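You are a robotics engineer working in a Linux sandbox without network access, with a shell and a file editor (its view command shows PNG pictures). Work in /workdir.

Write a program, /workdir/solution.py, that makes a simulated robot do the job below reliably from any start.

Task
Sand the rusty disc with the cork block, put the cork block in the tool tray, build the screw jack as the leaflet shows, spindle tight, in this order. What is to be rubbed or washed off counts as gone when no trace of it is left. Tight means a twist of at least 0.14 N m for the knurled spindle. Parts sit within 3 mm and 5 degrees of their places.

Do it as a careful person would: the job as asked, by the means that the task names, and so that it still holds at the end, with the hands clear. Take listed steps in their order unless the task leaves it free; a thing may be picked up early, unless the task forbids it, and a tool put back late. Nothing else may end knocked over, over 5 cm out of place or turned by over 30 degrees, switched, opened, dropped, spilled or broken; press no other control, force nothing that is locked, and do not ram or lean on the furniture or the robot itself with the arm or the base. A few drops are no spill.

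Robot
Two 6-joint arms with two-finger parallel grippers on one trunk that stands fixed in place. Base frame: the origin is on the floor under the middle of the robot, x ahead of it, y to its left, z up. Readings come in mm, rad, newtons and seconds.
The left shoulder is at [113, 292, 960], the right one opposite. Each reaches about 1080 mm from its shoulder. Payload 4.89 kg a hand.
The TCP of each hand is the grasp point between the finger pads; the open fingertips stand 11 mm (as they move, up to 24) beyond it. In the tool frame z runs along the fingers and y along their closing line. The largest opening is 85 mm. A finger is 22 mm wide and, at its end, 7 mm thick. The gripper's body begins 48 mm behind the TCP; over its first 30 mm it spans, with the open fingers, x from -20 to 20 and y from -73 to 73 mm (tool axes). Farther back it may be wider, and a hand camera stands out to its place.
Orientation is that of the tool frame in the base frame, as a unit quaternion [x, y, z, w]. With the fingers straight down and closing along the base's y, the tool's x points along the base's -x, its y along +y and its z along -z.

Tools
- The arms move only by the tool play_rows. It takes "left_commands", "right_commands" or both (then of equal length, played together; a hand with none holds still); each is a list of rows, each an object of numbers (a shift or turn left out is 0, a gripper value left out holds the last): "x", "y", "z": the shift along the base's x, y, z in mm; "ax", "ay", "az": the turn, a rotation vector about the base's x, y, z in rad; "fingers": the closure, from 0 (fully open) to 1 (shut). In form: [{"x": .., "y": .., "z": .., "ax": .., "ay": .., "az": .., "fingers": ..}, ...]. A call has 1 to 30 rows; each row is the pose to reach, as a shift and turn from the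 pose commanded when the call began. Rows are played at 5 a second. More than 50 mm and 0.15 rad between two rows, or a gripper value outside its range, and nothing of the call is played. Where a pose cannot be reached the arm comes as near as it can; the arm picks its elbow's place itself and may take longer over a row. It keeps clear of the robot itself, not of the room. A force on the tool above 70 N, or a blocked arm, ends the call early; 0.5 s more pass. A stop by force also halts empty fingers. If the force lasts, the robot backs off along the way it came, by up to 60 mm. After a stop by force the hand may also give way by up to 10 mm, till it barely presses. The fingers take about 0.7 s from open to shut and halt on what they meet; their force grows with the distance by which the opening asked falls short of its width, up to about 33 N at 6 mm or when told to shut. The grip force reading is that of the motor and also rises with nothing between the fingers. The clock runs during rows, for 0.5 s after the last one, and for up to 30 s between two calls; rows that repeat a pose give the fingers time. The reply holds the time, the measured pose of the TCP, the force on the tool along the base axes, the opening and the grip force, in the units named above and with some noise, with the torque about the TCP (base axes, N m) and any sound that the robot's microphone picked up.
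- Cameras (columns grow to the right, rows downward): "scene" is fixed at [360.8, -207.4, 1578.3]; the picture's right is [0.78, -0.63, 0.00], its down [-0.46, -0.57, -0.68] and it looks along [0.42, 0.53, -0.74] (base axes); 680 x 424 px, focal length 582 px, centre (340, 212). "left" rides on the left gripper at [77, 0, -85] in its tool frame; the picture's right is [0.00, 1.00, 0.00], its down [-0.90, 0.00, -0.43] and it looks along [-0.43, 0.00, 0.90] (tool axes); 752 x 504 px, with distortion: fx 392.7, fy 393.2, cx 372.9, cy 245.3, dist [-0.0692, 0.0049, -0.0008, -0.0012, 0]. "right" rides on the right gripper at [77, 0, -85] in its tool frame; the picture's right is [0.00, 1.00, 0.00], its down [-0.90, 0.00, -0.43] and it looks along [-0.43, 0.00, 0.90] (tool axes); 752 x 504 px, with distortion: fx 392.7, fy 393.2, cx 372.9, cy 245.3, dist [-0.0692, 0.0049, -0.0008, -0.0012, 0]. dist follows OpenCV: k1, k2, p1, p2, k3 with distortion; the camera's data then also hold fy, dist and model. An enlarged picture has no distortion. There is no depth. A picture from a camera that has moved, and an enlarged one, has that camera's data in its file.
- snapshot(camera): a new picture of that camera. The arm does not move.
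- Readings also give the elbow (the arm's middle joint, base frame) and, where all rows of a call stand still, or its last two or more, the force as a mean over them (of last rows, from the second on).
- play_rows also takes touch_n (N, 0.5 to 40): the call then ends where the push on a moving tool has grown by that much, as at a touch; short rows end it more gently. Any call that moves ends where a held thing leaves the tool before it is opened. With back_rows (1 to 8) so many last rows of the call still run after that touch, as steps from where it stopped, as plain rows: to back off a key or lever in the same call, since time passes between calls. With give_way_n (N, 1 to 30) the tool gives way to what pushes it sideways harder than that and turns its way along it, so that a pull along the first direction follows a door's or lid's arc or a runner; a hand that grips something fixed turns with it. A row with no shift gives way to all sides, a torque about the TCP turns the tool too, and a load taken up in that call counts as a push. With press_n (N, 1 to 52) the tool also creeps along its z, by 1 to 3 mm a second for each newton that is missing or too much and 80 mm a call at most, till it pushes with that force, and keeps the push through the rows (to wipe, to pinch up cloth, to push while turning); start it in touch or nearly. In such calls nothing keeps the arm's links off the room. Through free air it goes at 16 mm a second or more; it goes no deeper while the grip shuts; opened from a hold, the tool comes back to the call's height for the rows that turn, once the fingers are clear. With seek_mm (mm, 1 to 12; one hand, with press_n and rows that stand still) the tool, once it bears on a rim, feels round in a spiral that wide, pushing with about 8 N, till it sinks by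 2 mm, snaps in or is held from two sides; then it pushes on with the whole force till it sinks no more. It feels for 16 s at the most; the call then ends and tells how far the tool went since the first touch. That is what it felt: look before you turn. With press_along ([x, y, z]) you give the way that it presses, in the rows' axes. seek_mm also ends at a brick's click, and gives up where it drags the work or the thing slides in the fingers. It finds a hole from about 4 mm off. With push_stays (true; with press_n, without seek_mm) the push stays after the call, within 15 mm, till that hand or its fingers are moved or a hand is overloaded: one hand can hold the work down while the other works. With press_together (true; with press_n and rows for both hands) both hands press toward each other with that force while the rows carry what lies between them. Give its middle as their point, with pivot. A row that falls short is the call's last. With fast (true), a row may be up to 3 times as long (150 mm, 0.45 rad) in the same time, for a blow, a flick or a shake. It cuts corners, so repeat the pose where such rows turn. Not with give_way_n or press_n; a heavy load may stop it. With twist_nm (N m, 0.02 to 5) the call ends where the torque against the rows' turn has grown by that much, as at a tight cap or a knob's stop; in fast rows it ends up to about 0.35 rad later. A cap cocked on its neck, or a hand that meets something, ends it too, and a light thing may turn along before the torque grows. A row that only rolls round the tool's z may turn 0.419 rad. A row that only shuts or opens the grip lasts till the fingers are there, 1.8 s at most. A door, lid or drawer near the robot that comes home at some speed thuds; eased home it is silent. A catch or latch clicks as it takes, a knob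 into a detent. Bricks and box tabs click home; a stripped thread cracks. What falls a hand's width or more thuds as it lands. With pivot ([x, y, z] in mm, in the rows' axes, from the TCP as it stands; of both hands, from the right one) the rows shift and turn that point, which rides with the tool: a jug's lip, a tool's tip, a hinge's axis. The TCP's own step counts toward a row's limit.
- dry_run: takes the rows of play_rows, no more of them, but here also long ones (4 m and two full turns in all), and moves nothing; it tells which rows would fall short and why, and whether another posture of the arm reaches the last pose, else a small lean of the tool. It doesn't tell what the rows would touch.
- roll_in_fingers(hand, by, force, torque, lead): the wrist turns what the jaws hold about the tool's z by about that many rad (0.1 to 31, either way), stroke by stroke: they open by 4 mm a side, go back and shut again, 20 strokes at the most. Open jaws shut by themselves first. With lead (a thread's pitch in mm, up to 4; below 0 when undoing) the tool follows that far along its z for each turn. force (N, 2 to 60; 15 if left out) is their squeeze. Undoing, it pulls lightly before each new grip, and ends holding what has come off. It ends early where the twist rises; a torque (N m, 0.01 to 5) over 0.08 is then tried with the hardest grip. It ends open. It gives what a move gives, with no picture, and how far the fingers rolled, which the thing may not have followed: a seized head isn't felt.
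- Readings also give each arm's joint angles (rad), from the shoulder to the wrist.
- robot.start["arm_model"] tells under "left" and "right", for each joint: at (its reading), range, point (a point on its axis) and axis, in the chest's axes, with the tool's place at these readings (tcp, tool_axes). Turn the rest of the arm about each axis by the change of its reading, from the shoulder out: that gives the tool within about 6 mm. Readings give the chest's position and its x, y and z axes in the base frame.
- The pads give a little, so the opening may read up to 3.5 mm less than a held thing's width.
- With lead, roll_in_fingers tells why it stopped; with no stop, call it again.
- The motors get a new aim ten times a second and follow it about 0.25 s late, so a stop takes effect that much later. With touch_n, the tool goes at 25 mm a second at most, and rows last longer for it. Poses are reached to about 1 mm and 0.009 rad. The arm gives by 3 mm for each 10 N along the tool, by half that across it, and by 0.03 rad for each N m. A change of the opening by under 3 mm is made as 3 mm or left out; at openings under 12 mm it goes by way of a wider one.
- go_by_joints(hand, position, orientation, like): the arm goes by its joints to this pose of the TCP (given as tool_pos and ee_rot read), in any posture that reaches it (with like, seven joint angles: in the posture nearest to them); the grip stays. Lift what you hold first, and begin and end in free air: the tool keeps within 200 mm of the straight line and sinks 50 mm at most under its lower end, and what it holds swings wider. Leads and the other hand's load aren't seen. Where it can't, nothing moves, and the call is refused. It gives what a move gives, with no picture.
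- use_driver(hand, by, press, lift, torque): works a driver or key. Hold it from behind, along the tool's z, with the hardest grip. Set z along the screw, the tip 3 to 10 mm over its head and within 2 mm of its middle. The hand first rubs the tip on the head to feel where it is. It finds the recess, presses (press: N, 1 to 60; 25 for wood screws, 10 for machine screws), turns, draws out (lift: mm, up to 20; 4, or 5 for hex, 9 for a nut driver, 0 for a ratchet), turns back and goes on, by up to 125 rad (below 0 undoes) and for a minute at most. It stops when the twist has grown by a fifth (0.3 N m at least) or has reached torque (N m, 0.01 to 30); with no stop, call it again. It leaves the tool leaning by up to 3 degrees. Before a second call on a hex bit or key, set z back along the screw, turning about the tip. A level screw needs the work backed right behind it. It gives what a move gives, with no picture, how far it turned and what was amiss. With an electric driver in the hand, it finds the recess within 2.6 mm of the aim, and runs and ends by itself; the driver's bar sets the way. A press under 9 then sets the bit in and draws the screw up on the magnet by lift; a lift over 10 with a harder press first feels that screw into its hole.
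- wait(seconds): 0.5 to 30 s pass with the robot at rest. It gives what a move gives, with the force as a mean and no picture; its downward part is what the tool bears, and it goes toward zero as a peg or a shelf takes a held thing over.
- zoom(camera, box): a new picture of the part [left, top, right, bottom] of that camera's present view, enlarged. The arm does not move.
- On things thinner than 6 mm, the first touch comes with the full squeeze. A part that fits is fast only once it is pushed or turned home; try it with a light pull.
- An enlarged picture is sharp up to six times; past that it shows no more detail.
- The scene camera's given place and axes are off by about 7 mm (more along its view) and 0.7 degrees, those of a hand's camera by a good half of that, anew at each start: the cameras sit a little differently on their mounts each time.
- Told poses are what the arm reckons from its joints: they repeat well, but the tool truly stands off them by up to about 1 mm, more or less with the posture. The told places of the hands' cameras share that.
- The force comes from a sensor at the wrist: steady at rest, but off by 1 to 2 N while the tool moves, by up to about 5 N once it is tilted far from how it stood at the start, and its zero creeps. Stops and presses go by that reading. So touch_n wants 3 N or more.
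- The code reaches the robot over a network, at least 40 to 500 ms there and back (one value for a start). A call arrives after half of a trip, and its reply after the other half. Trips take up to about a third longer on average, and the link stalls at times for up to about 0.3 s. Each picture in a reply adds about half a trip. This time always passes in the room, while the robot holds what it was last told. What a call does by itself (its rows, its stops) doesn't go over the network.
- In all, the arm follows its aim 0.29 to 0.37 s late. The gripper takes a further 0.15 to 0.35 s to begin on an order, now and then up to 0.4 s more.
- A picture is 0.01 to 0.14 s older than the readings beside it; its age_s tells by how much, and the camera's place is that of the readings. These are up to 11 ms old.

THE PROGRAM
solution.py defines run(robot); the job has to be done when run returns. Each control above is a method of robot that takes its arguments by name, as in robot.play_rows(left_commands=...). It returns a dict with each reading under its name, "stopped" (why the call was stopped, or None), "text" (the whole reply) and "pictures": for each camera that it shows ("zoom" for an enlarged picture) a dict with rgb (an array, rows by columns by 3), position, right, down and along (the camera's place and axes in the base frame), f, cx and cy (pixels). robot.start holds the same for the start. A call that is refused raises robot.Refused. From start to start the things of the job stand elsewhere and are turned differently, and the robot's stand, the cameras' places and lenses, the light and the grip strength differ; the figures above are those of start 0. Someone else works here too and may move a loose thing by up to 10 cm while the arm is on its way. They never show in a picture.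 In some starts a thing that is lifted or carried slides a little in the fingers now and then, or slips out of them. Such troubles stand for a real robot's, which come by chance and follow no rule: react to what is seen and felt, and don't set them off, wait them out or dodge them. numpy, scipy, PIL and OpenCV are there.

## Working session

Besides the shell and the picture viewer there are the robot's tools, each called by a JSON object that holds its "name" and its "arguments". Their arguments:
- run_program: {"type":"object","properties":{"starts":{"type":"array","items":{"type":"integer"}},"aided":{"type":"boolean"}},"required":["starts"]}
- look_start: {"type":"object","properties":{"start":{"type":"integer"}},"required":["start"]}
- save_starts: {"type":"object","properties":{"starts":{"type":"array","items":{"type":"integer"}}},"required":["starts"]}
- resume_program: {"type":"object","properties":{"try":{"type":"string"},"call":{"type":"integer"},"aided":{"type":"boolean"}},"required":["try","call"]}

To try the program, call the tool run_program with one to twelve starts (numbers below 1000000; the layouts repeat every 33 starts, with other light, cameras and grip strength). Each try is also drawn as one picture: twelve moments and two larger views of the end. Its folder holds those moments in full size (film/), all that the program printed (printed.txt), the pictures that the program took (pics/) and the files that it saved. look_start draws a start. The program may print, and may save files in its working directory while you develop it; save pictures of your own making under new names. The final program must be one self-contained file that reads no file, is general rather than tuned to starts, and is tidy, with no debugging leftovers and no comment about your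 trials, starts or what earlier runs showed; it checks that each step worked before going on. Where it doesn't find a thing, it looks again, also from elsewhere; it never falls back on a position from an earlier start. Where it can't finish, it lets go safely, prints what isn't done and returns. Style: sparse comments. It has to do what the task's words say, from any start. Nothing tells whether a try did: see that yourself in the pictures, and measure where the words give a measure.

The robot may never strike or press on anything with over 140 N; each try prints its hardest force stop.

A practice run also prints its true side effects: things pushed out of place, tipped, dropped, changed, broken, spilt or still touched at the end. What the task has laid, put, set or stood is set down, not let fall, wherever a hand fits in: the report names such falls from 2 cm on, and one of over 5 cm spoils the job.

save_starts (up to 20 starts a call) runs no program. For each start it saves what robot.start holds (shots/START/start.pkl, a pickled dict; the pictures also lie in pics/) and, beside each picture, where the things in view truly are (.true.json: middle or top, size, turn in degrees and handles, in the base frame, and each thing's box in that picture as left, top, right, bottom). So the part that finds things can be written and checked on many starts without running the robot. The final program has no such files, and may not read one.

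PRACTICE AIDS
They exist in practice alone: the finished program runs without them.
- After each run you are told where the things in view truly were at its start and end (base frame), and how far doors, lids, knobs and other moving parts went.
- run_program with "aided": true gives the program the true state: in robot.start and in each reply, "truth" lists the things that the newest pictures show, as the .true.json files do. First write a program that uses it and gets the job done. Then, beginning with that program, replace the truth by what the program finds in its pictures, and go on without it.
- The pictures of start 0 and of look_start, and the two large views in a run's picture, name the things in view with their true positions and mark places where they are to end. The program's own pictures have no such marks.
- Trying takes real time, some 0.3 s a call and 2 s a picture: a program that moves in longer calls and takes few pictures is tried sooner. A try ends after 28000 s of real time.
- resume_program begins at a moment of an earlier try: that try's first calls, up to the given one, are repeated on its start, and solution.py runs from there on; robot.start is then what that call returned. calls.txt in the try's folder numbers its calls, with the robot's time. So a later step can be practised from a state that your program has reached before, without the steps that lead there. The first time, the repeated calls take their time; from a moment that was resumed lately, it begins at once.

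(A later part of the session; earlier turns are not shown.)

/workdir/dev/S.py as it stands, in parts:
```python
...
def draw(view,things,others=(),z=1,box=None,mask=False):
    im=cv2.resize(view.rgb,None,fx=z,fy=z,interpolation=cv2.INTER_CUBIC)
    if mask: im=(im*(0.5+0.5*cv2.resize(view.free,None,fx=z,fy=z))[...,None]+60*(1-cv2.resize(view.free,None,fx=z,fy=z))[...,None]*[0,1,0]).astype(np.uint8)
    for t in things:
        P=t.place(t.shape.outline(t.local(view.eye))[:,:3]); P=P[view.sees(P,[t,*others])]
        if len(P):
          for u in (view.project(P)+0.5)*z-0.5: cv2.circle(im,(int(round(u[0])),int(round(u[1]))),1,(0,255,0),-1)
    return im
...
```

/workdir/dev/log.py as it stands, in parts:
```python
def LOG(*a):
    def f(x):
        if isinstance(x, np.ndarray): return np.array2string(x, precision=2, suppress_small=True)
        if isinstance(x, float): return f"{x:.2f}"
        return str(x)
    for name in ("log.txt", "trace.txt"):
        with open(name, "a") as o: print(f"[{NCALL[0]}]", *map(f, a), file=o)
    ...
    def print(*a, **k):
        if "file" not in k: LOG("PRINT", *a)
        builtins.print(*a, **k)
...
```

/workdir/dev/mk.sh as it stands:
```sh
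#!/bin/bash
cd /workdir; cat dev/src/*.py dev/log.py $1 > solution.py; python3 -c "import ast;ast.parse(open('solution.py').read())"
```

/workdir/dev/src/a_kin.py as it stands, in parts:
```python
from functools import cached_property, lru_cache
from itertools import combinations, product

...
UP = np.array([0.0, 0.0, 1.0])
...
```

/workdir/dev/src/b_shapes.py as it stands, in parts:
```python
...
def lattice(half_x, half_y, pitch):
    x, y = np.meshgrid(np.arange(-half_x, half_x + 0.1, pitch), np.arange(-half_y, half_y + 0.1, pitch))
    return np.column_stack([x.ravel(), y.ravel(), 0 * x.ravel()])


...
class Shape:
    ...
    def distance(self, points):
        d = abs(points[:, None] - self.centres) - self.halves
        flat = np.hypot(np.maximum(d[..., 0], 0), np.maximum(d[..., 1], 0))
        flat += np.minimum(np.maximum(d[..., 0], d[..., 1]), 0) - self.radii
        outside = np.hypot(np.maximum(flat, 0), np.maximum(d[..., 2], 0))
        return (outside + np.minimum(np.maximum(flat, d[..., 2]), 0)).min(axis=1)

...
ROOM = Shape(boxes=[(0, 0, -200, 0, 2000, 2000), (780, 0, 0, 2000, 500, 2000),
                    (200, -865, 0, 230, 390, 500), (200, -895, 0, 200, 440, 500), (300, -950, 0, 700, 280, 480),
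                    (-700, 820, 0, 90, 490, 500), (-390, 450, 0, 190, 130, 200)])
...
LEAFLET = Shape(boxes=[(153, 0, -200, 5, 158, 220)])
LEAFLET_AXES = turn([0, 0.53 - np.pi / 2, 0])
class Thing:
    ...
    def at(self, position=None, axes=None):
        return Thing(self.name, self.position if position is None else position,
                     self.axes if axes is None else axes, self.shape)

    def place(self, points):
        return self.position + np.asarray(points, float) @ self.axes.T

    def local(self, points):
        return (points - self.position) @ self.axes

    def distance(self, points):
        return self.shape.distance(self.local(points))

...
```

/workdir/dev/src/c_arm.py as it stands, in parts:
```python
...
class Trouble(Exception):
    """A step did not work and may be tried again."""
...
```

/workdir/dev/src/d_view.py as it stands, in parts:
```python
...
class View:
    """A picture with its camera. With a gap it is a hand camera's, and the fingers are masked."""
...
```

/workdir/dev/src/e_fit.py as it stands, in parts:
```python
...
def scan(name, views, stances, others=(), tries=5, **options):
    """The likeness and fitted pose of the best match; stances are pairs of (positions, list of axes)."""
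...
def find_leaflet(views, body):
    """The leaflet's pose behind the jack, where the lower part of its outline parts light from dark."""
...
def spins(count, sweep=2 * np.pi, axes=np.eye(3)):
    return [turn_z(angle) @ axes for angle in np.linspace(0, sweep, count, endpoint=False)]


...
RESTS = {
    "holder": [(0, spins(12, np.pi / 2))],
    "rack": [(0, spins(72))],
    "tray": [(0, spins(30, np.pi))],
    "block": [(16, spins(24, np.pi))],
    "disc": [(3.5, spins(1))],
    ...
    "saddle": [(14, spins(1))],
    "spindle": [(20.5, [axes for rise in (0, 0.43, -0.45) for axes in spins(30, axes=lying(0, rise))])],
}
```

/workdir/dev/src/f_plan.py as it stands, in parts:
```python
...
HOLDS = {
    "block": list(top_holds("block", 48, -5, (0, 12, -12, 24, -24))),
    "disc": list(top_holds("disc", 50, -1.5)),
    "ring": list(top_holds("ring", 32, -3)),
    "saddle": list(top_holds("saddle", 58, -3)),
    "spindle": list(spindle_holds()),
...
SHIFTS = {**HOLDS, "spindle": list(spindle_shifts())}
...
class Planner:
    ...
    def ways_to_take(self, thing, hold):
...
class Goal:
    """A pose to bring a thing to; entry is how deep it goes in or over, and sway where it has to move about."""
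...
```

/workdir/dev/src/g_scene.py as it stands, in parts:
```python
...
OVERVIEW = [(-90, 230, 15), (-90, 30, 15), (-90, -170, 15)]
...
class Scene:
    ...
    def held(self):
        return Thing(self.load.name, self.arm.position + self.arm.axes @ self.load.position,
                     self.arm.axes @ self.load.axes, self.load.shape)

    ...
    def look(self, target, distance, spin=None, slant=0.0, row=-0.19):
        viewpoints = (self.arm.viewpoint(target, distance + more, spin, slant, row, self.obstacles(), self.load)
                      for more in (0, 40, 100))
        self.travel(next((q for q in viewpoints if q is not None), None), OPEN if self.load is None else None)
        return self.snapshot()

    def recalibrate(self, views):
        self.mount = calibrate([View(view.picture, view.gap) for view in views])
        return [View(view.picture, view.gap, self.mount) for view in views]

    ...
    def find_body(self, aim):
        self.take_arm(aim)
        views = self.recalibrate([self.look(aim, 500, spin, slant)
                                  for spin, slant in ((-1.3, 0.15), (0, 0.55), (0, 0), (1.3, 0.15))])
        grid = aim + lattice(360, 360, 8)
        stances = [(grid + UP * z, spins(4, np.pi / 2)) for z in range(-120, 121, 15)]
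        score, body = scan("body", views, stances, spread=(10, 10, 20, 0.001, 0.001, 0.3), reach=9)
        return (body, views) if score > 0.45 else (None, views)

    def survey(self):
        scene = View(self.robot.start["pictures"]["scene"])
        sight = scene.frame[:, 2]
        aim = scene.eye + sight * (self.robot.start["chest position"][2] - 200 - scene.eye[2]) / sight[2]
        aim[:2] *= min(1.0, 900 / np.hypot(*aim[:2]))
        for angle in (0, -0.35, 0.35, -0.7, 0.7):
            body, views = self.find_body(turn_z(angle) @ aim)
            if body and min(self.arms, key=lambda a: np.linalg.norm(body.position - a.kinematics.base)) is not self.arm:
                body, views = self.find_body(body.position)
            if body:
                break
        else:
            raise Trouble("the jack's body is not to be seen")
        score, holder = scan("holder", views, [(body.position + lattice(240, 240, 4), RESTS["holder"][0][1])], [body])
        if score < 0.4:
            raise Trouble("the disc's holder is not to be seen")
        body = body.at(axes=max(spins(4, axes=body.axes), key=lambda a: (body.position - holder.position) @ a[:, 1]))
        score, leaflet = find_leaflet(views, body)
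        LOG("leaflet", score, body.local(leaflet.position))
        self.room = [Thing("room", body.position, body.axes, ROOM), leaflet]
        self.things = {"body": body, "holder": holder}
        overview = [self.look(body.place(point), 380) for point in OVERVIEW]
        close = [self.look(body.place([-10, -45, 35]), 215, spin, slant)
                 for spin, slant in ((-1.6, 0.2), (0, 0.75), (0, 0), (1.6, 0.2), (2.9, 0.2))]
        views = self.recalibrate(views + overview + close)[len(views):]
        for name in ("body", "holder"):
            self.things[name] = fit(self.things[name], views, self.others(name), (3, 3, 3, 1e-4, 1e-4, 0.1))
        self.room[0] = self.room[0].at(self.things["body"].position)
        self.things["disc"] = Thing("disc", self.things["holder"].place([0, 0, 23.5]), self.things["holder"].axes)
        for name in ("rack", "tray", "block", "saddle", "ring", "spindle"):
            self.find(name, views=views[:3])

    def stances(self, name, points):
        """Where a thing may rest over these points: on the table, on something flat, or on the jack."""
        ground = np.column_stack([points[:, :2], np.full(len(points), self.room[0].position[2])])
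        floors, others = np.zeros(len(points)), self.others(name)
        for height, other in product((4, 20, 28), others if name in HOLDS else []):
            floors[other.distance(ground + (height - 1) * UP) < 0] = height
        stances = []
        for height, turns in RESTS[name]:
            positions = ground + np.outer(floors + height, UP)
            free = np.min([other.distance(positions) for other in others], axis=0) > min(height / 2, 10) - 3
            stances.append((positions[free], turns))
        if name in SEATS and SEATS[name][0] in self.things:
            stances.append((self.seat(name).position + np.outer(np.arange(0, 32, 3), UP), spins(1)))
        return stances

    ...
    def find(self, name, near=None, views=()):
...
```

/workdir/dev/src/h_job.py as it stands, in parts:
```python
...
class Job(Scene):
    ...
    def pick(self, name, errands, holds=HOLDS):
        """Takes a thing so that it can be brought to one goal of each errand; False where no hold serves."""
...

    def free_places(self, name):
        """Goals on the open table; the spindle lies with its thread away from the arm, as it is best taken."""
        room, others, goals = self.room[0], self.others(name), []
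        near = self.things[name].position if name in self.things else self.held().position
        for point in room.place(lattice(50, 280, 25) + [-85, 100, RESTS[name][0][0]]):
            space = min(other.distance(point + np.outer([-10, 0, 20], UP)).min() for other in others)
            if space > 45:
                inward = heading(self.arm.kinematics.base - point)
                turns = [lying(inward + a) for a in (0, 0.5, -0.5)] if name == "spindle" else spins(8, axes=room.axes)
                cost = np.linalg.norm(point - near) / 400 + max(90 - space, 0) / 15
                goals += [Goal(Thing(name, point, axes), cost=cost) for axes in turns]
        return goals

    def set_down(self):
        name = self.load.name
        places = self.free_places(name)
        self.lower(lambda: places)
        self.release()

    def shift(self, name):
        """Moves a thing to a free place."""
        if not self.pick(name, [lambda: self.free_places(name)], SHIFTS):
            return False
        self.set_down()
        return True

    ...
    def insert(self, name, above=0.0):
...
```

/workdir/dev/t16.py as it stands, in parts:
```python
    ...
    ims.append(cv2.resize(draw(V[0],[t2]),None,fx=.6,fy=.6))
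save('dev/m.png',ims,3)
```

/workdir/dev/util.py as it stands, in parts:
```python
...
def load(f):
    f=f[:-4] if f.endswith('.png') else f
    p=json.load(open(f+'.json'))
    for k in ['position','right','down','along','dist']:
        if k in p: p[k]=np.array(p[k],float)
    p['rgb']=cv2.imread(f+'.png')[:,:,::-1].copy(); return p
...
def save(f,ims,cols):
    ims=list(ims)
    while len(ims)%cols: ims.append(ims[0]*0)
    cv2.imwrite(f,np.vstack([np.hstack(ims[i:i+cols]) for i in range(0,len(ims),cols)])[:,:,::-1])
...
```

```bash
cd /workdir && cat >> dev/S.py <<'EOF'
def shot(run,n):
    d=glob.glob(f'/workdir/runs/{run}*/s')[0] if '/' not in run else run
    p,st=pickle.load(open(f'{d}/{n:03d}.pkl','rb')); p['rgb']=cv2.imread(f'{d}/{n:03d}.png')[...,::-1].copy()
    st['things']={k:Thing(*v) for k,v in st['things'].items()}
    st['room']=[Thing(*v,sh) for v,sh in zip(st['room'],(ROOM,LEAFLET))]
    st['held']=st['load'] and Thing(st['load'][0],st['pos']+st['axes']@st['load'][1],st['axes']@st['load'][2])
    return View(p,st['gap'],st['mount']),st
def shots(run): return sorted(int(os.path.basename(f)[:3]) for f in glob.glob(glob.glob(f'/workdir/runs/{run}*/s')[0]+'/*.pkl'))
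EOF
cat > dev/v.py <<'EOF'
# v.py RUN scale cols n n n ... : pictures with the state's outlines (n:m = picture n with state m)
from S import *
run=sys.argv[1]+'/' if False else sys.argv[1]; d=[x for x in glob.glob(f'/workdir/runs/{run}') ][0]+'/s'; z=float(sys.argv[2]); ims=[]
for a in sys.argv[4:]:
    n,m=(a.split(':')*2)[:2]; v,st=shot(d,int(n.rstrip('r'))); st2=shot(d,int(m.rstrip('r')))[1]; v=View(v.picture,v.gap,st2['mount'])
    th=list(st2['things'].values())+([st['held']] if st['held'] else [])
    im=draw(v,[] if a.endswith('r') else th,th,z); cv2.putText(im,a,(5,18),0,.6,(255,255,0),2); ims.append(im)
save('dev/m.png',ims,int(sys.argv[3]))
EOF
ls runs/015_start1/s | head -40 | tr '\n' ' '; python3 - <<'EOF'
import sys; sys.path.insert(0,'dev')
from S import *
for n in (11,17,27):
    v,st=shot('/workdir/runs/015_start1/s',n); print(st['mount'],{k:t.position for k,t in st['things'].items()})
EOF
python3 dev/v.py 015_start1 0.66 3 3:11 5:11 7:11 9:11 11:27 13:27 15:27 17:27 19:27 21:27 23:27 25:27
```

```text
003.pkl 003.png 005.pkl 005.png 007.pkl 007.png 009.pkl 009.png 011.pkl 011.png 013.pkl 013.png 015.pkl 015.png 017.pkl 017.png 019.pkl 019.png 021.pkl 021.png 023.pkl 023.png 025.pkl 025.png 027.pkl 027.png 036.pkl 036.png 038.pkl 038.png 049.pkl 049.png 051.pkl 051.png 061.pkl 061.png 063.pkl 063.png 072.pkl 072.png [-1.5  -5.3  22.05  0.51 -3.08  3.4 ] {'body': array([824.37, 305.8 , 735.3 ]), 'holder': array([807.92, 175.4 , 736.6 ])}
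[-1.5  -5.3  22.05  0.51 -3.08  3.4 ] {'body': array([824.37, 305.8 , 735.3 ]), 'holder': array([807.92, 175.4 , 736.6 ])}
[-3.11 -1.97  1.49 -0.13 -0.63 -0.92] {'body': array([823.34, 306.77, 735.42]), 'holder': array([804.78, 176.21, 740.3 ]), 'disc': array([805.33, 175.68, 763.79]), 'rack': array([764.09, 480.81, 735.75]), 'tray': array([749.59,  68.47, 735.49]), 'block': array([658.01, 195.54, 756.36]), 'saddle': array([743.23, 281.55, 750.91]), 'ring': array([772.24, 480.65, 774.09]), 'spindle': array([849.37, 584.71, 758.41])}
```

View /workdir/dev/m.png

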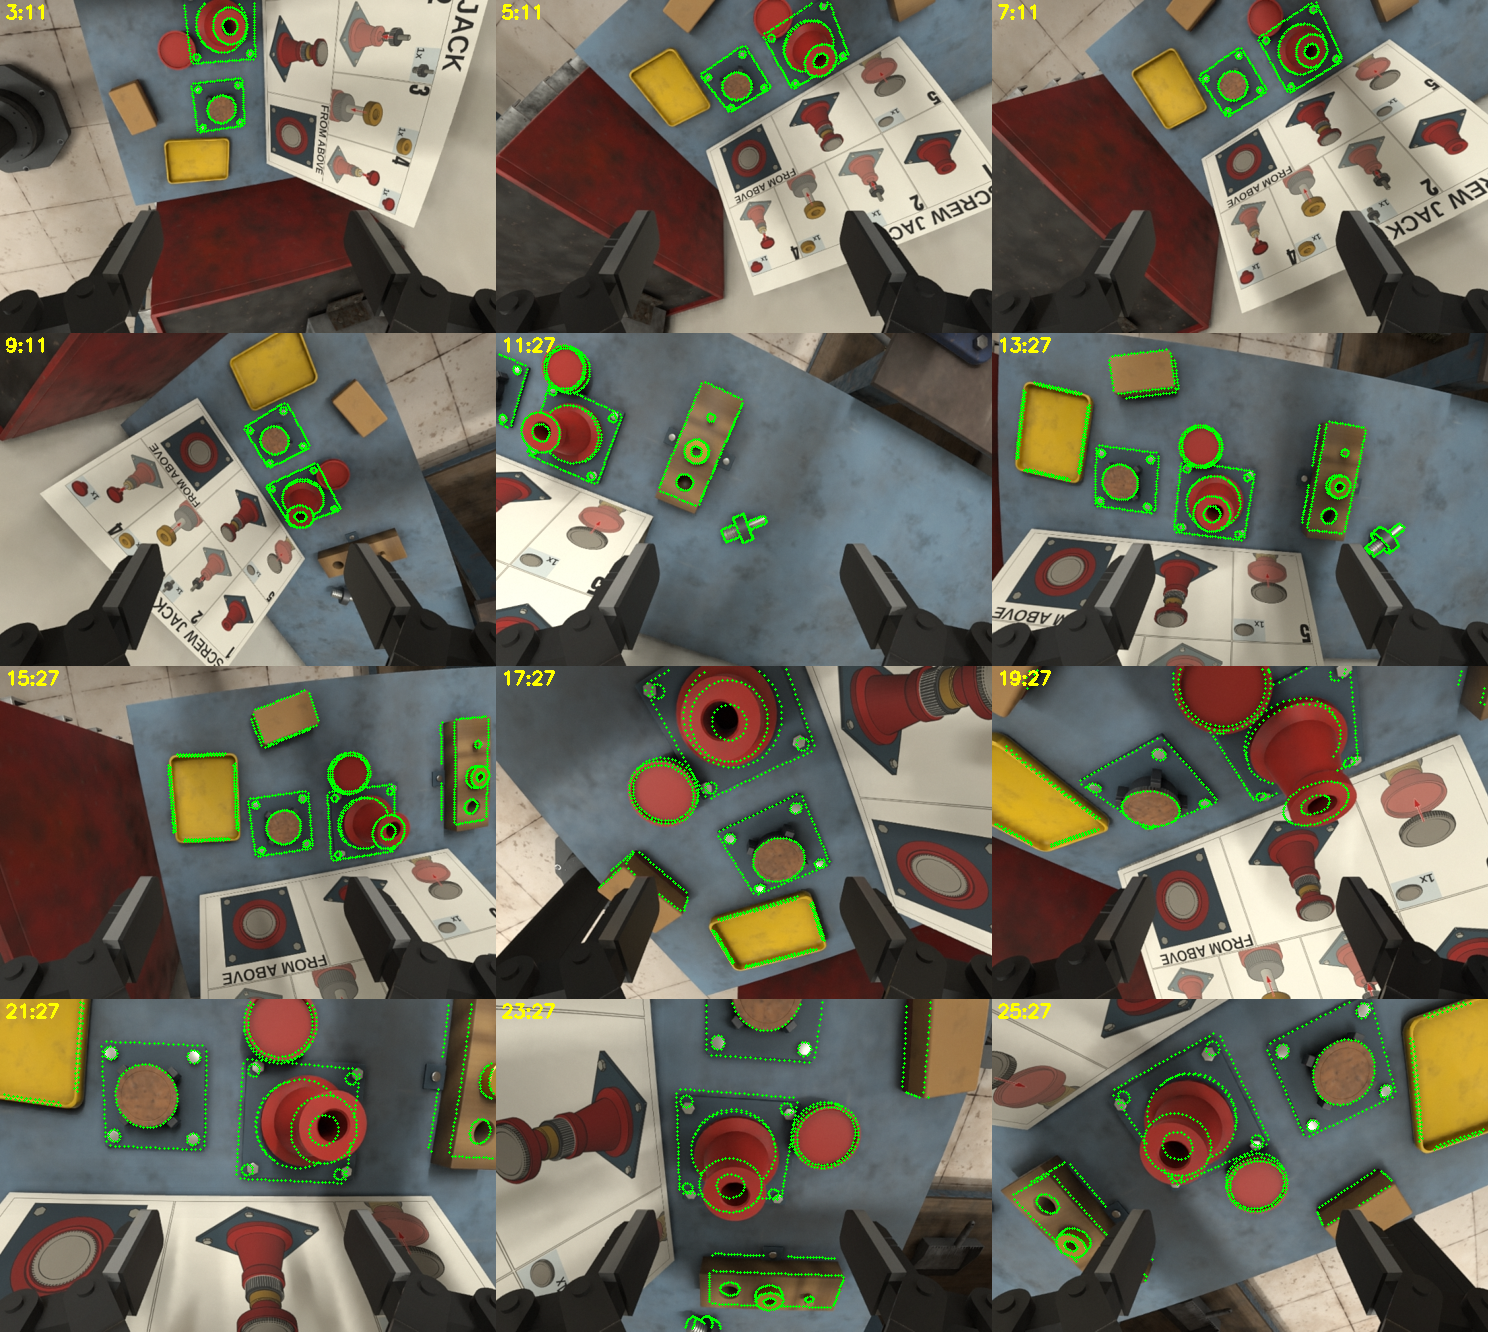

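```bash
cd /workdir && cat > dev/ed.py <<'EOF'
def sub(f,a,b,n=1):
    p='/workdir/dev/src/'+f; s=open(p).read(); assert s.count(a)>=1,(f,a); assert n==0 or s.count(a)==1,('many',f,a); open(p,'w').write(s.replace(a,b))
def between(f,a,b,new):
    p='/workdir/dev/src/'+f; s=open(p).read(); i=s.index(a); j=s.index(b,i) if b else len(s); open(p,'w').write(s[:i]+new+s[j:])
EOF
cd dev && python3 - <<'EOF'
from ed import *
between('g_scene.py','        score, leaflet = find_leaflet','    def stances','''        self.room = [Thing("room", body.position, body.axes, ROOM),
                     *[Thing("leaflet", body.place([45, y, 0]), body.axes @ LEAFLET_AXES, LEAFLET) for y in (-100, 100)]]
        self.things = {"body": body, "holder": holder}
        overview = [self.look(body.place(point), 380) for point in OVERVIEW]
        close = [self.look(body.place([-10, -45, 35]), 215, spin, slant)
                 for spin, slant in ((-1.6, 0.2), (0, 0.75), (0, 0), (1.6, 0.2), (2.9, 0.2))]
        views = self.recalibrate(overview + close + views)
        for thing in (body, holder):
            stances = [(thing.position + lattice(12, 12, 3) + UP * z, [thing.axes]) for z in range(-15, 16, 3)]
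            score, thing = scan(thing.name, views[:8], stances, self.others(thing.name), spread=(3, 3, 3, 1e-4, 1e-4, 0.1))
            LOG(thing.name, score, thing.position, self.mount)
            if score < 0.6:
                raise Trouble(f"the {thing.name} cannot be made out")
            self.things[thing.name] = thing
        body, holder = self.things["body"], self.things["holder"]
        score, leaflet = find_leaflet(views, body)
        LOG("leaflet", score, body.local(leaflet.position))
        self.room = [self.room[0].at(body.position, body.axes), *([leaflet] if score > 0.4 else self.room[1:])]
        self.things["disc"] = Thing("disc", holder.place([0, 0, 23.5]), holder.axes)
        for name in ("rack", "tray", "block", "saddle", "ring", "spindle"):
            self.find(name, views=views[:3])
        LOG("found", *[f"{n} {t.position.round(1)}" for n, t in self.things.items()])

''')
sub('g_scene.py','''[self.look(aim, 500, spin, slant)
                                  for spin, slant in ((-1.3, 0.15), (0, 0.55), (0, 0), (1.3, 0.15))])''','''[self.look(aim, *stand) for stand in
                                  ((480, -1.3, 0.15), (560, 0, 0.75), (420, 0, 0), (480, 1.3, 0.15))])''')
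sub('g_scene.py','900 / np.hypot','850 / np.hypot')
sub('g_scene.py','score > 0.45 else','score > 0.55 else')
sub('d_view.py','m / 20]','m / 10]')
between('h_job.py','    def free_places','    def set_down','''    def free_places(self, name):
        """Goals on the open table, from where the thing is easy to take again."""
        room, others, planner, goals = self.room[0], self.others(name), self.planner(name), []
        near = self.things[name].position if name in self.things else self.held().position
        for point in room.place(lattice(50, 280, 25) + [-85, 100, RESTS[name][0][0]]):
            space = min(other.distance(point + np.outer([-10, 0, 20], UP)).min() for other in others)
            if space > 40:
                cost = np.linalg.norm(point - near) / 400 + max(70 - space, 0) / 15
                goals += [Goal(Thing(name, point, axes), cost=cost) for axes in spins(12, axes=RESTS[name][0][1][0])]
        goals = sorted(goals, key=lambda goal: goal.cost)
        if name == "spindle":
            goals = (goal for goal in goals if any(way[0] < 1 for way in planner.ways_to_take(goal.pose, HOLDS[name][0])))
        return list(islice(goals, 60))

''')
sub('h_job.py','''        if not self.pick(name, [lambda: self.free_places(name)], SHIFTS):''','''        places = self.free_places(name)
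        if not self.pick(name, [lambda: places], SHIFTS):''')
sub('a_kin.py','import combinations, product','import combinations, islice, product')
sub('e_fit.py','[(20.5, [axes','[(20, [axes')
EOF
cd ..; dev/mk.sh; python3 dev/t9.py 0 1 8 | cut -c1-200
```

```text
 0 body 0.79 1.0 hol 0.75 6s [ 75. -60.] | blo NONE shift spi w40 g56 3s | spi NONE shift spi w40 g56 1s | rin c0.0 l0 g16 0s | sad c0.0 l0 g16 0s | dis c0.0 l0 g16 0s
 1 body 0.79 0.8 hol 0.83 5s [ 75. -63.] | blo c0.0 l0 g16 0s | spi NONE shift spi w40 g56 1s | rin c0.0 l0 g16 0s | sad c0.0 l0 g16 0s | dis c0.0 l0 g16 0s
 8 body 0.81 0.8 hol 0.82 5s [79. 28.] | blo c1.5 l22 g16 1s | spi NONE shift spi w16 g32 1s | rin c0.8 l11 g16 0s | sad c2.2 l32 g16 0s | dis c0.0 l0 g16 0s
```

{"name": "run_program", "arguments": {"starts": [0,1,2,3,8,13]}}

```text
start 0: the program ran to its end; ended at 496 s after 220 calls; force stops 0; side effects: none; picture: runs/016_start0/film.png
truly, at the start (base frame, mm): cork block middle [764.0, 193.0, 756.0], turned -81.0 degrees; rusty disc middle [855.0, 125.0, 763.0], turned 0.0 degrees; tool tray top [859.0, 23.0, 744.0], turned -93.0 degrees; thrust ring middle [866.0, 426.0, 773.0], turned -113.0 degrees; jack saddle middle [744.0, 324.0, 754.0], turned -24.0 degrees; knurled spindle middle [847.0, 185.0, 760.0], turned -154.0 degrees; vice screw bar middle [480.0, 535.0, 846.0], turned to 0.0 degrees (shut 0.0, open 200.0); vice jaw middle [480.0, 610.0, 870.0], slid to 0.0 (shut 0.0, open 80.0); top tool cabinet drawer middle [819.0, -450.0, 872.0], slid to 0.0 (shut 0.0, open 375.0); tool tray middle [859.0, 23.0, 747.0], turned -93.0 degrees; second tool cabinet drawer middle [819.0, -450.0, 779.0], slid to 0.0 (shut 0.0, open 375.0)
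truly, at the end (base frame, mm): cork block middle [861.0, 22.0, 760.0], turned 177.0 degrees; rusty disc middle [870.0, 260.0, 871.0], turned 16.0 degrees; tool tray top [859.0, 23.0, 744.0], turned -93.0 degrees; thrust ring middle [870.0, 260.0, 838.0], turned -128.0 degrees; jack saddle middle [870.0, 260.0, 857.0], turned -54.0 degrees; knurled spindle middle [870.0, 260.0, 826.0], turned 158.0 degrees; jack leaflet middle [1040.0, 200.0, 873.0], turned -91.0 degrees; tool tray middle [859.0, 23.0, 747.0], turned -93.0 degrees
truly, parts that move: vice screw bar turns from 0 (shut) to 200 (open) degrees: 0 at the start, 0 to 0 on the way, 0 at the end; vice jaw slides from 0 (shut) to 80 (open) mm: 0 at the start, 0 to 0 on the way, 0 at the end; top tool cabinet drawer slides from 0 (shut) to 375 (open) mm: 0 at the start, 0 to 0 on the way, 0 at the end; second tool cabinet drawer slides from 0 (shut) to 375 (open) mm: 0 at the start, 0 to 0 on the way, 0 at the end
solution.py:605: RuntimeWarning: Mean of empty slice.
  height = stances[0][0][:, 2].mean()
  ret = ret.dtype.type(ret / rcount)
score, found), scan(name, views, stances, others, spread=spread), key=lambda r: r[0])
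                                       ~~~~^^^^^^^^^^^^^^^^^^^^^^^^^^^^^^^^^^^^^^^^^^^^^
  File "solution.py", line 606, in scan
    maps = [view.salience(shape.colour, int(1.2 * shape.extent * view.focal[0] / max(abs(view.eye[2] - height), 100)))
                                        ~~~^^^^^^^^^^^^^^^^^^^^^^^^^^^^^^^^^^^^^^^^^^^^^^^^^^^^^^^^^^^^^^^^^^^^^^^^^^
ValueError: cannot convert float NaN to integer

start 1: the program ran to its end; ended at 527 s after 221 calls; force stops 0; side effects: none; picture: runs/016_start1/film.png
truly, at the start (base frame, mm): cork block middle [658.0, 195.0, 756.0], turned -76.0 degrees; rusty disc middle [805.0, 175.0, 763.0], turned 0.0 degrees; tool tray top [750.0, 70.0, 744.0], turned -96.0 degrees; thrust ring middle [772.0, 480.0, 773.0], turned -99.0 degrees; jack saddle middle [743.0, 280.0, 754.0], turned 108.0 degrees; knurled spindle middle [847.0, 585.0, 760.0], turned -43.0 degrees; vice screw bar middle [430.0, 585.0, 846.0], turned to 0.0 degrees (shut 0.0, open 200.0); vice jaw middle [430.0, 660.0, 870.0], slid to 0.0 (shut 0.0, open 80.0); tool tray middle [750.0, 70.0, 747.0], turned -96.0 degrees; top tool cabinet drawer middle [769.0, -400.0, 872.0], slid to 0.0 (shut 0.0, open 375.0)
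truly, at the end (base frame, mm): cork block middle [752.0, 71.0, 760.0], turned 174.0 degrees; rusty disc middle [820.0, 310.0, 871.0], turned 15.0 degrees; tool tray top [750.0, 70.0, 744.0], turned -96.0 degrees; thrust ring middle [820.0, 310.0, 838.0], turned -115.0 degrees; jack saddle middle [820.0, 310.0, 857.0], turned 92.0 degrees; knurled spindle middle [820.0, 310.0, 826.0], turned -130.0 degrees; jack leaflet middle [989.0, 247.0, 873.0], turned -89.0 degrees; tool tray middle [750.0, 70.0, 747.0], turned -96.0 degrees; top tool cabinet drawer middle [769.0, -400.0, 872.0], slid to 0.0 (shut 0.0, open 375.0)
truly, parts that move: vice screw bar turns from 0 (shut) to 200 (open) degrees: 0 at the start, 0 to 0 on the way, 0 at the end; vice jaw slides from 0 (shut) to 80 (open) mm: 0 at the start, 0 to 0 on the way, 0 at the end; top tool cabinet drawer slides from 0 (shut) to 375 (open) mm: 0 at the start, 0 to 0 on the way, 0 at the end
The job is done.

start 2: the program ran to its end; ended at 490 s after 196 calls; force stops 0; side effects: none; picture: runs/016_start2/film.png
truly, at the start (base frame, mm): cork block middle [720.0, 290.0, 756.0], turned -175.0 degrees; rusty disc middle [805.0, 175.0, 763.0], turned 0.0 degrees; tool tray top [687.0, 154.0, 744.0], turned 4.0 degrees; thrust ring middle [754.0, 485.0, 773.0], turned -97.0 degrees; jack saddle middle [800.0, 393.0, 754.0], turned -83.0 degrees; knurled spindle middle [672.0, 375.0, 760.0], turned 35.0 degrees; vice screw bar middle [430.0, 585.0, 846.0], turned to 0.0 degrees (shut 0.0, open 200.0); vice jaw middle [430.0, 660.0, 870.0], slid to 0.0 (shut 0.0, open 80.0); tool tray middle [687.0, 154.0, 747.0], turned 4.0 degrees
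truly, at the end (base frame, mm): cork block middle [687.0, 152.0, 760.0], turned -86.0 degrees; rusty disc middle [820.0, 310.0, 871.0], turned 14.0 degrees; tool tray top [687.0, 154.0, 744.0], turned 4.0 degrees; jack saddle middle [820.0, 310.0, 857.0], turned -84.0 degrees; knurled spindle middle [820.0, 310.0, 826.0], turned 77.0 degrees; jack leaflet middle [999.0, 348.0, 873.0], turned -90.0 degrees; tool tray middle [687.0, 154.0, 747.0], turned 4.0 degrees; top tool cabinet drawer middle [769.0, -400.0, 872.0], slid to 0.0 (shut 0.0, open 375.0)
truly, parts that move: vice screw bar turns from 0 (shut) to 200 (open) degrees: 0 at the start, 0 to 0 on the way, 0 at the end; vice jaw slides from 0 (shut) to 80 (open) mm: 0 at the start, 0 to 0 on the way, 0 at the end; top tool cabinet drawer slides from 0 (shut) to 375 (open) mm: 0 at the start, 0 to 0 on the way, 0 at the end
solution.py:605: RuntimeWarning: Mean of empty slice.
  height = stances[0][0][:, 2].mean()
  ret = ret.dtype.type(ret / rcount)
score, found), scan(name, views, stances, others, spread=spread), key=lambda r: r[0])
                                       ~~~~^^^^^^^^^^^^^^^^^^^^^^^^^^^^^^^^^^^^^^^^^^^^^
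  File "solution.py", line 606, in scan
    maps = [view.salience(shape.colour, int(1.2 * shape.extent * view.focal[0] / max(abs(view.eye[2] - height), 100)))
                                        ~~~^^^^^^^^^^^^^^^^^^^^^^^^^^^^^^^^^^^^^^^^^^^^^^^^^^^^^^^^^^^^^^^^^^^^^^^^^^
ValueError: cannot convert float NaN to integer

start 3: the program ran to its end; ended at 530 s after 230 calls; force stops 0; side effects: none; picture: runs/016_start3/film.png
truly, at the start (base frame, mm): cork block middle [685.0, 198.0, 756.0], turned -133.0 degrees; rusty disc middle [805.0, 175.0, 763.0], turned 0.0 degrees; tool tray top [763.0, 75.0, 744.0], turned -93.0 degrees; thrust ring middle [746.0, 469.0, 773.0], turned -93.0 degrees; jack saddle middle [715.0, 360.0, 754.0], turned -25.0 degrees; knurled spindle middle [685.0, 540.0, 760.0], turned -24.0 degrees; vice screw bar middle [430.0, 585.0, 846.0], turned to 0.0 degrees (shut 0.0, open 200.0); vice jaw middle [430.0, 660.0, 870.0], slid to 0.0 (shut 0.0, open 80.0); tool tray middle [763.0, 75.0, 747.0], turned -93.0 degrees; top tool cabinet drawer middle [769.0, -400.0, 872.0], slid to 0.0 (shut 0.0, open 375.0)
truly, at the end (base frame, mm): cork block middle [763.0, 74.0, 760.0], turned 178.0 degrees; rusty disc middle [821.0, 310.0, 871.0], turned 0.0 degrees; tool tray top [763.0, 74.0, 744.0], turned -93.0 degrees; thrust ring middle [820.0, 310.0, 838.0], turned -93.0 degrees; jack saddle middle [820.0, 310.0, 857.0], turned -10.0 degrees; knurled spindle middle [820.0, 310.0, 826.0], turned 156.0 degrees; jack leaflet middle [978.0, 305.0, 873.0], turned -85.0 degrees; tool tray middle [763.0, 74.0, 747.0], turned -93.0 degrees; top tool cabinet drawer middle [769.0, -400.0, 872.0], slid to 0.0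 (shut 0.0, open 375.0)
truly, parts that move: vice screw bar turns from 0 (shut) to 200 (open) degrees: 0 at the start, 0 to 0 on the way, 0 at the end; vice jaw slides from 0 (shut) to 80 (open) mm: 0 at the start, 0 to 0 on the way, 0 at the end; top tool cabinet drawer slides from 0 (shut) to 375 (open) mm: 0 at the start, 0 to 0 on the way, 0 at the end
The job is done.

start 8: the program ran to its end; ended at 522 s after 231 calls; force stops 0; side effects: none; picture: runs/016_start8/film.png
truly, at the start (base frame, mm): cork block middle [729.0, -242.0, 756.0], turned -171.0 degrees; rusty disc middle [764.0, -374.0, 763.0], turned -45.0 degrees; tool tray top [612.0, -367.0, 744.0], turned -129.0 degrees; thrust ring middle [923.0, -102.0, 773.0], turned -135.0 degrees; jack saddle middle [992.0, -39.0, 754.0], turned -62.0 degrees; knurled spindle middle [957.0, -213.0, 760.0], turned 113.0 degrees; tool tray middle [612.0, -367.0, 747.0], turned -129.0 degrees; bottom left small parts cabinet drawer middle [576.0, -817.0, 1008.0], slid to 0.0 (shut 0.0, open 125.0); vice screw bar middle [788.0, 181.0, 846.0], turned to 0.0 degrees (shut 0.0, open 200.0); vice jaw middle [841.0, 233.0, 870.0], slid to 0.0 (shut 0.0, open 80.0); top tool cabinet drawer middle [332.0, -756.0, 872.0], slid to 0.0 (shut 0.0, open 375.0)
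truly, at the end (base frame, mm): cork block middle [617.0, -367.0, 760.0], turned 154.0 degrees; rusty disc middle [870.0, -289.0, 871.0], turned -15.0 degrees; tool tray top [612.0, -367.0, 744.0], turned -129.0 degrees; thrust ring middle [870.0, -290.0, 838.0], turned -120.0 degrees; jack saddle middle [870.0, -289.0, 857.0], turned -128.0 degrees; knurled spindle middle [870.0, -290.0, 826.0], turned 122.0 degrees; jack leaflet middle [1009.0, -395.0, 873.0], turned -137.0 degrees; tool tray middle [612.0, -367.0, 747.0], turned -129.0 degrees; vice screw bar middle [788.0, 181.0, 846.0], turned to 0.0 degrees (shut 0.0, open 200.0)
truly, parts that move: bottom left small parts cabinet drawer slides from 0 (shut) to 125 (open) mm: 0 at the start, 0 to 0 on the way, 0 at the end; vice screw bar turns from 0 (shut) to 200 (open) degrees: 0 at the start, 0 to 0 on the way, 0 at the end; vice jaw slides from 0 (shut) to 80 (open) mm: 0 at the start, 0 to 0 on the way, 0 at the end; top tool cabinet drawer slides from 0 (shut) to 375 (open) mm: 0 at the start, 0 to 0 on the way, 0 at the end
The job is done.

start 13: the program ran to its end; ended at 861 s after 410 calls; force stops 0; side effects: none; picture: runs/016_start13/film.png
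truly, at the start (base frame, mm): cork block middle [754.0, 228.0, 756.0], turned 104.0 degrees; rusty disc middle [854.0, 124.0, 764.0], turned 0.0 degrees; tool tray top [949.0, 6.0, 744.0], turned -92.0 degrees; thrust ring middle [794.0, 421.0, 773.0], turned -95.0 degrees; jack saddle middle [866.0, 594.0, 754.0], turned 6.0 degrees; knurled spindle middle [726.0, 340.0, 760.0], turned -42.0 degrees; vice screw bar middle [480.0, 535.0, 846.0], turned to 0.0 degrees (shut 0.0, open 200.0); vice jaw middle [480.0, 610.0, 870.0], slid to 0.0 (shut 0.0, open 80.0)
truly, at the end (base frame, mm): cork block middle [947.0, 7.0, 760.0], turned 178.0 degrees; rusty disc middle [854.0, 125.0, 764.0], turned -2.0 degrees; tool tray top [949.0, 6.0, 744.0], turned -92.0 degrees; thrust ring middle [794.0, 421.0, 773.0], turned -95.0 degrees; jack saddle middle [866.0, 594.0, 754.0], turned 6.0 degrees; knurled spindle middle [726.0, 340.0, 760.0], turned -42.0 degrees; jack leaflet middle [1022.0, 314.0, 873.0], turned -87.0 degrees; vice screw bar middle [480.0, 535.0, 846.0], turned to 0.0 degrees (shut 0.0, open 200.0); tool tray middle [949.0, 6.0, 747.0], turned -92.0 degrees
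truly, parts that move: vice screw bar turns from 0 (shut) to 200 (open) degrees: 0 at the start, 0 to 0 on the way, 0 at the end; vice jaw slides from 0 (shut) to 80 (open) mm: 0 at the start, 0 to 0 on the way, 0 at the end; second tool cabinet drawer slides from 0 (shut) to 375 (open) mm: 0 at the start, 0 to 0 on the way, 0 at the end; third tool cabinet drawer slides from 0 (shut) to 375 (open) mm: 0 at the start, 0 to 0 on the way, 0 at the end; top tool cabinet drawer slides from 0 (shut) to 375 (open) mm: 0 at the start, 0 to 0 on the way, 0 at the end
Trying again: the block slipped out of the fingers
Trying again: the block does not lie in the tray
Trying again: the fingers did not close on the block
Trying again: the fingers did not close on the block
Trying again: the fingers did not close on the block
Trying again: the block is not to be seen
Not done: put the block in the tray; screw the spindle in tight; put the ring on the spindle; put the saddle on the spindle; lay the disc in the saddle; check the result
```

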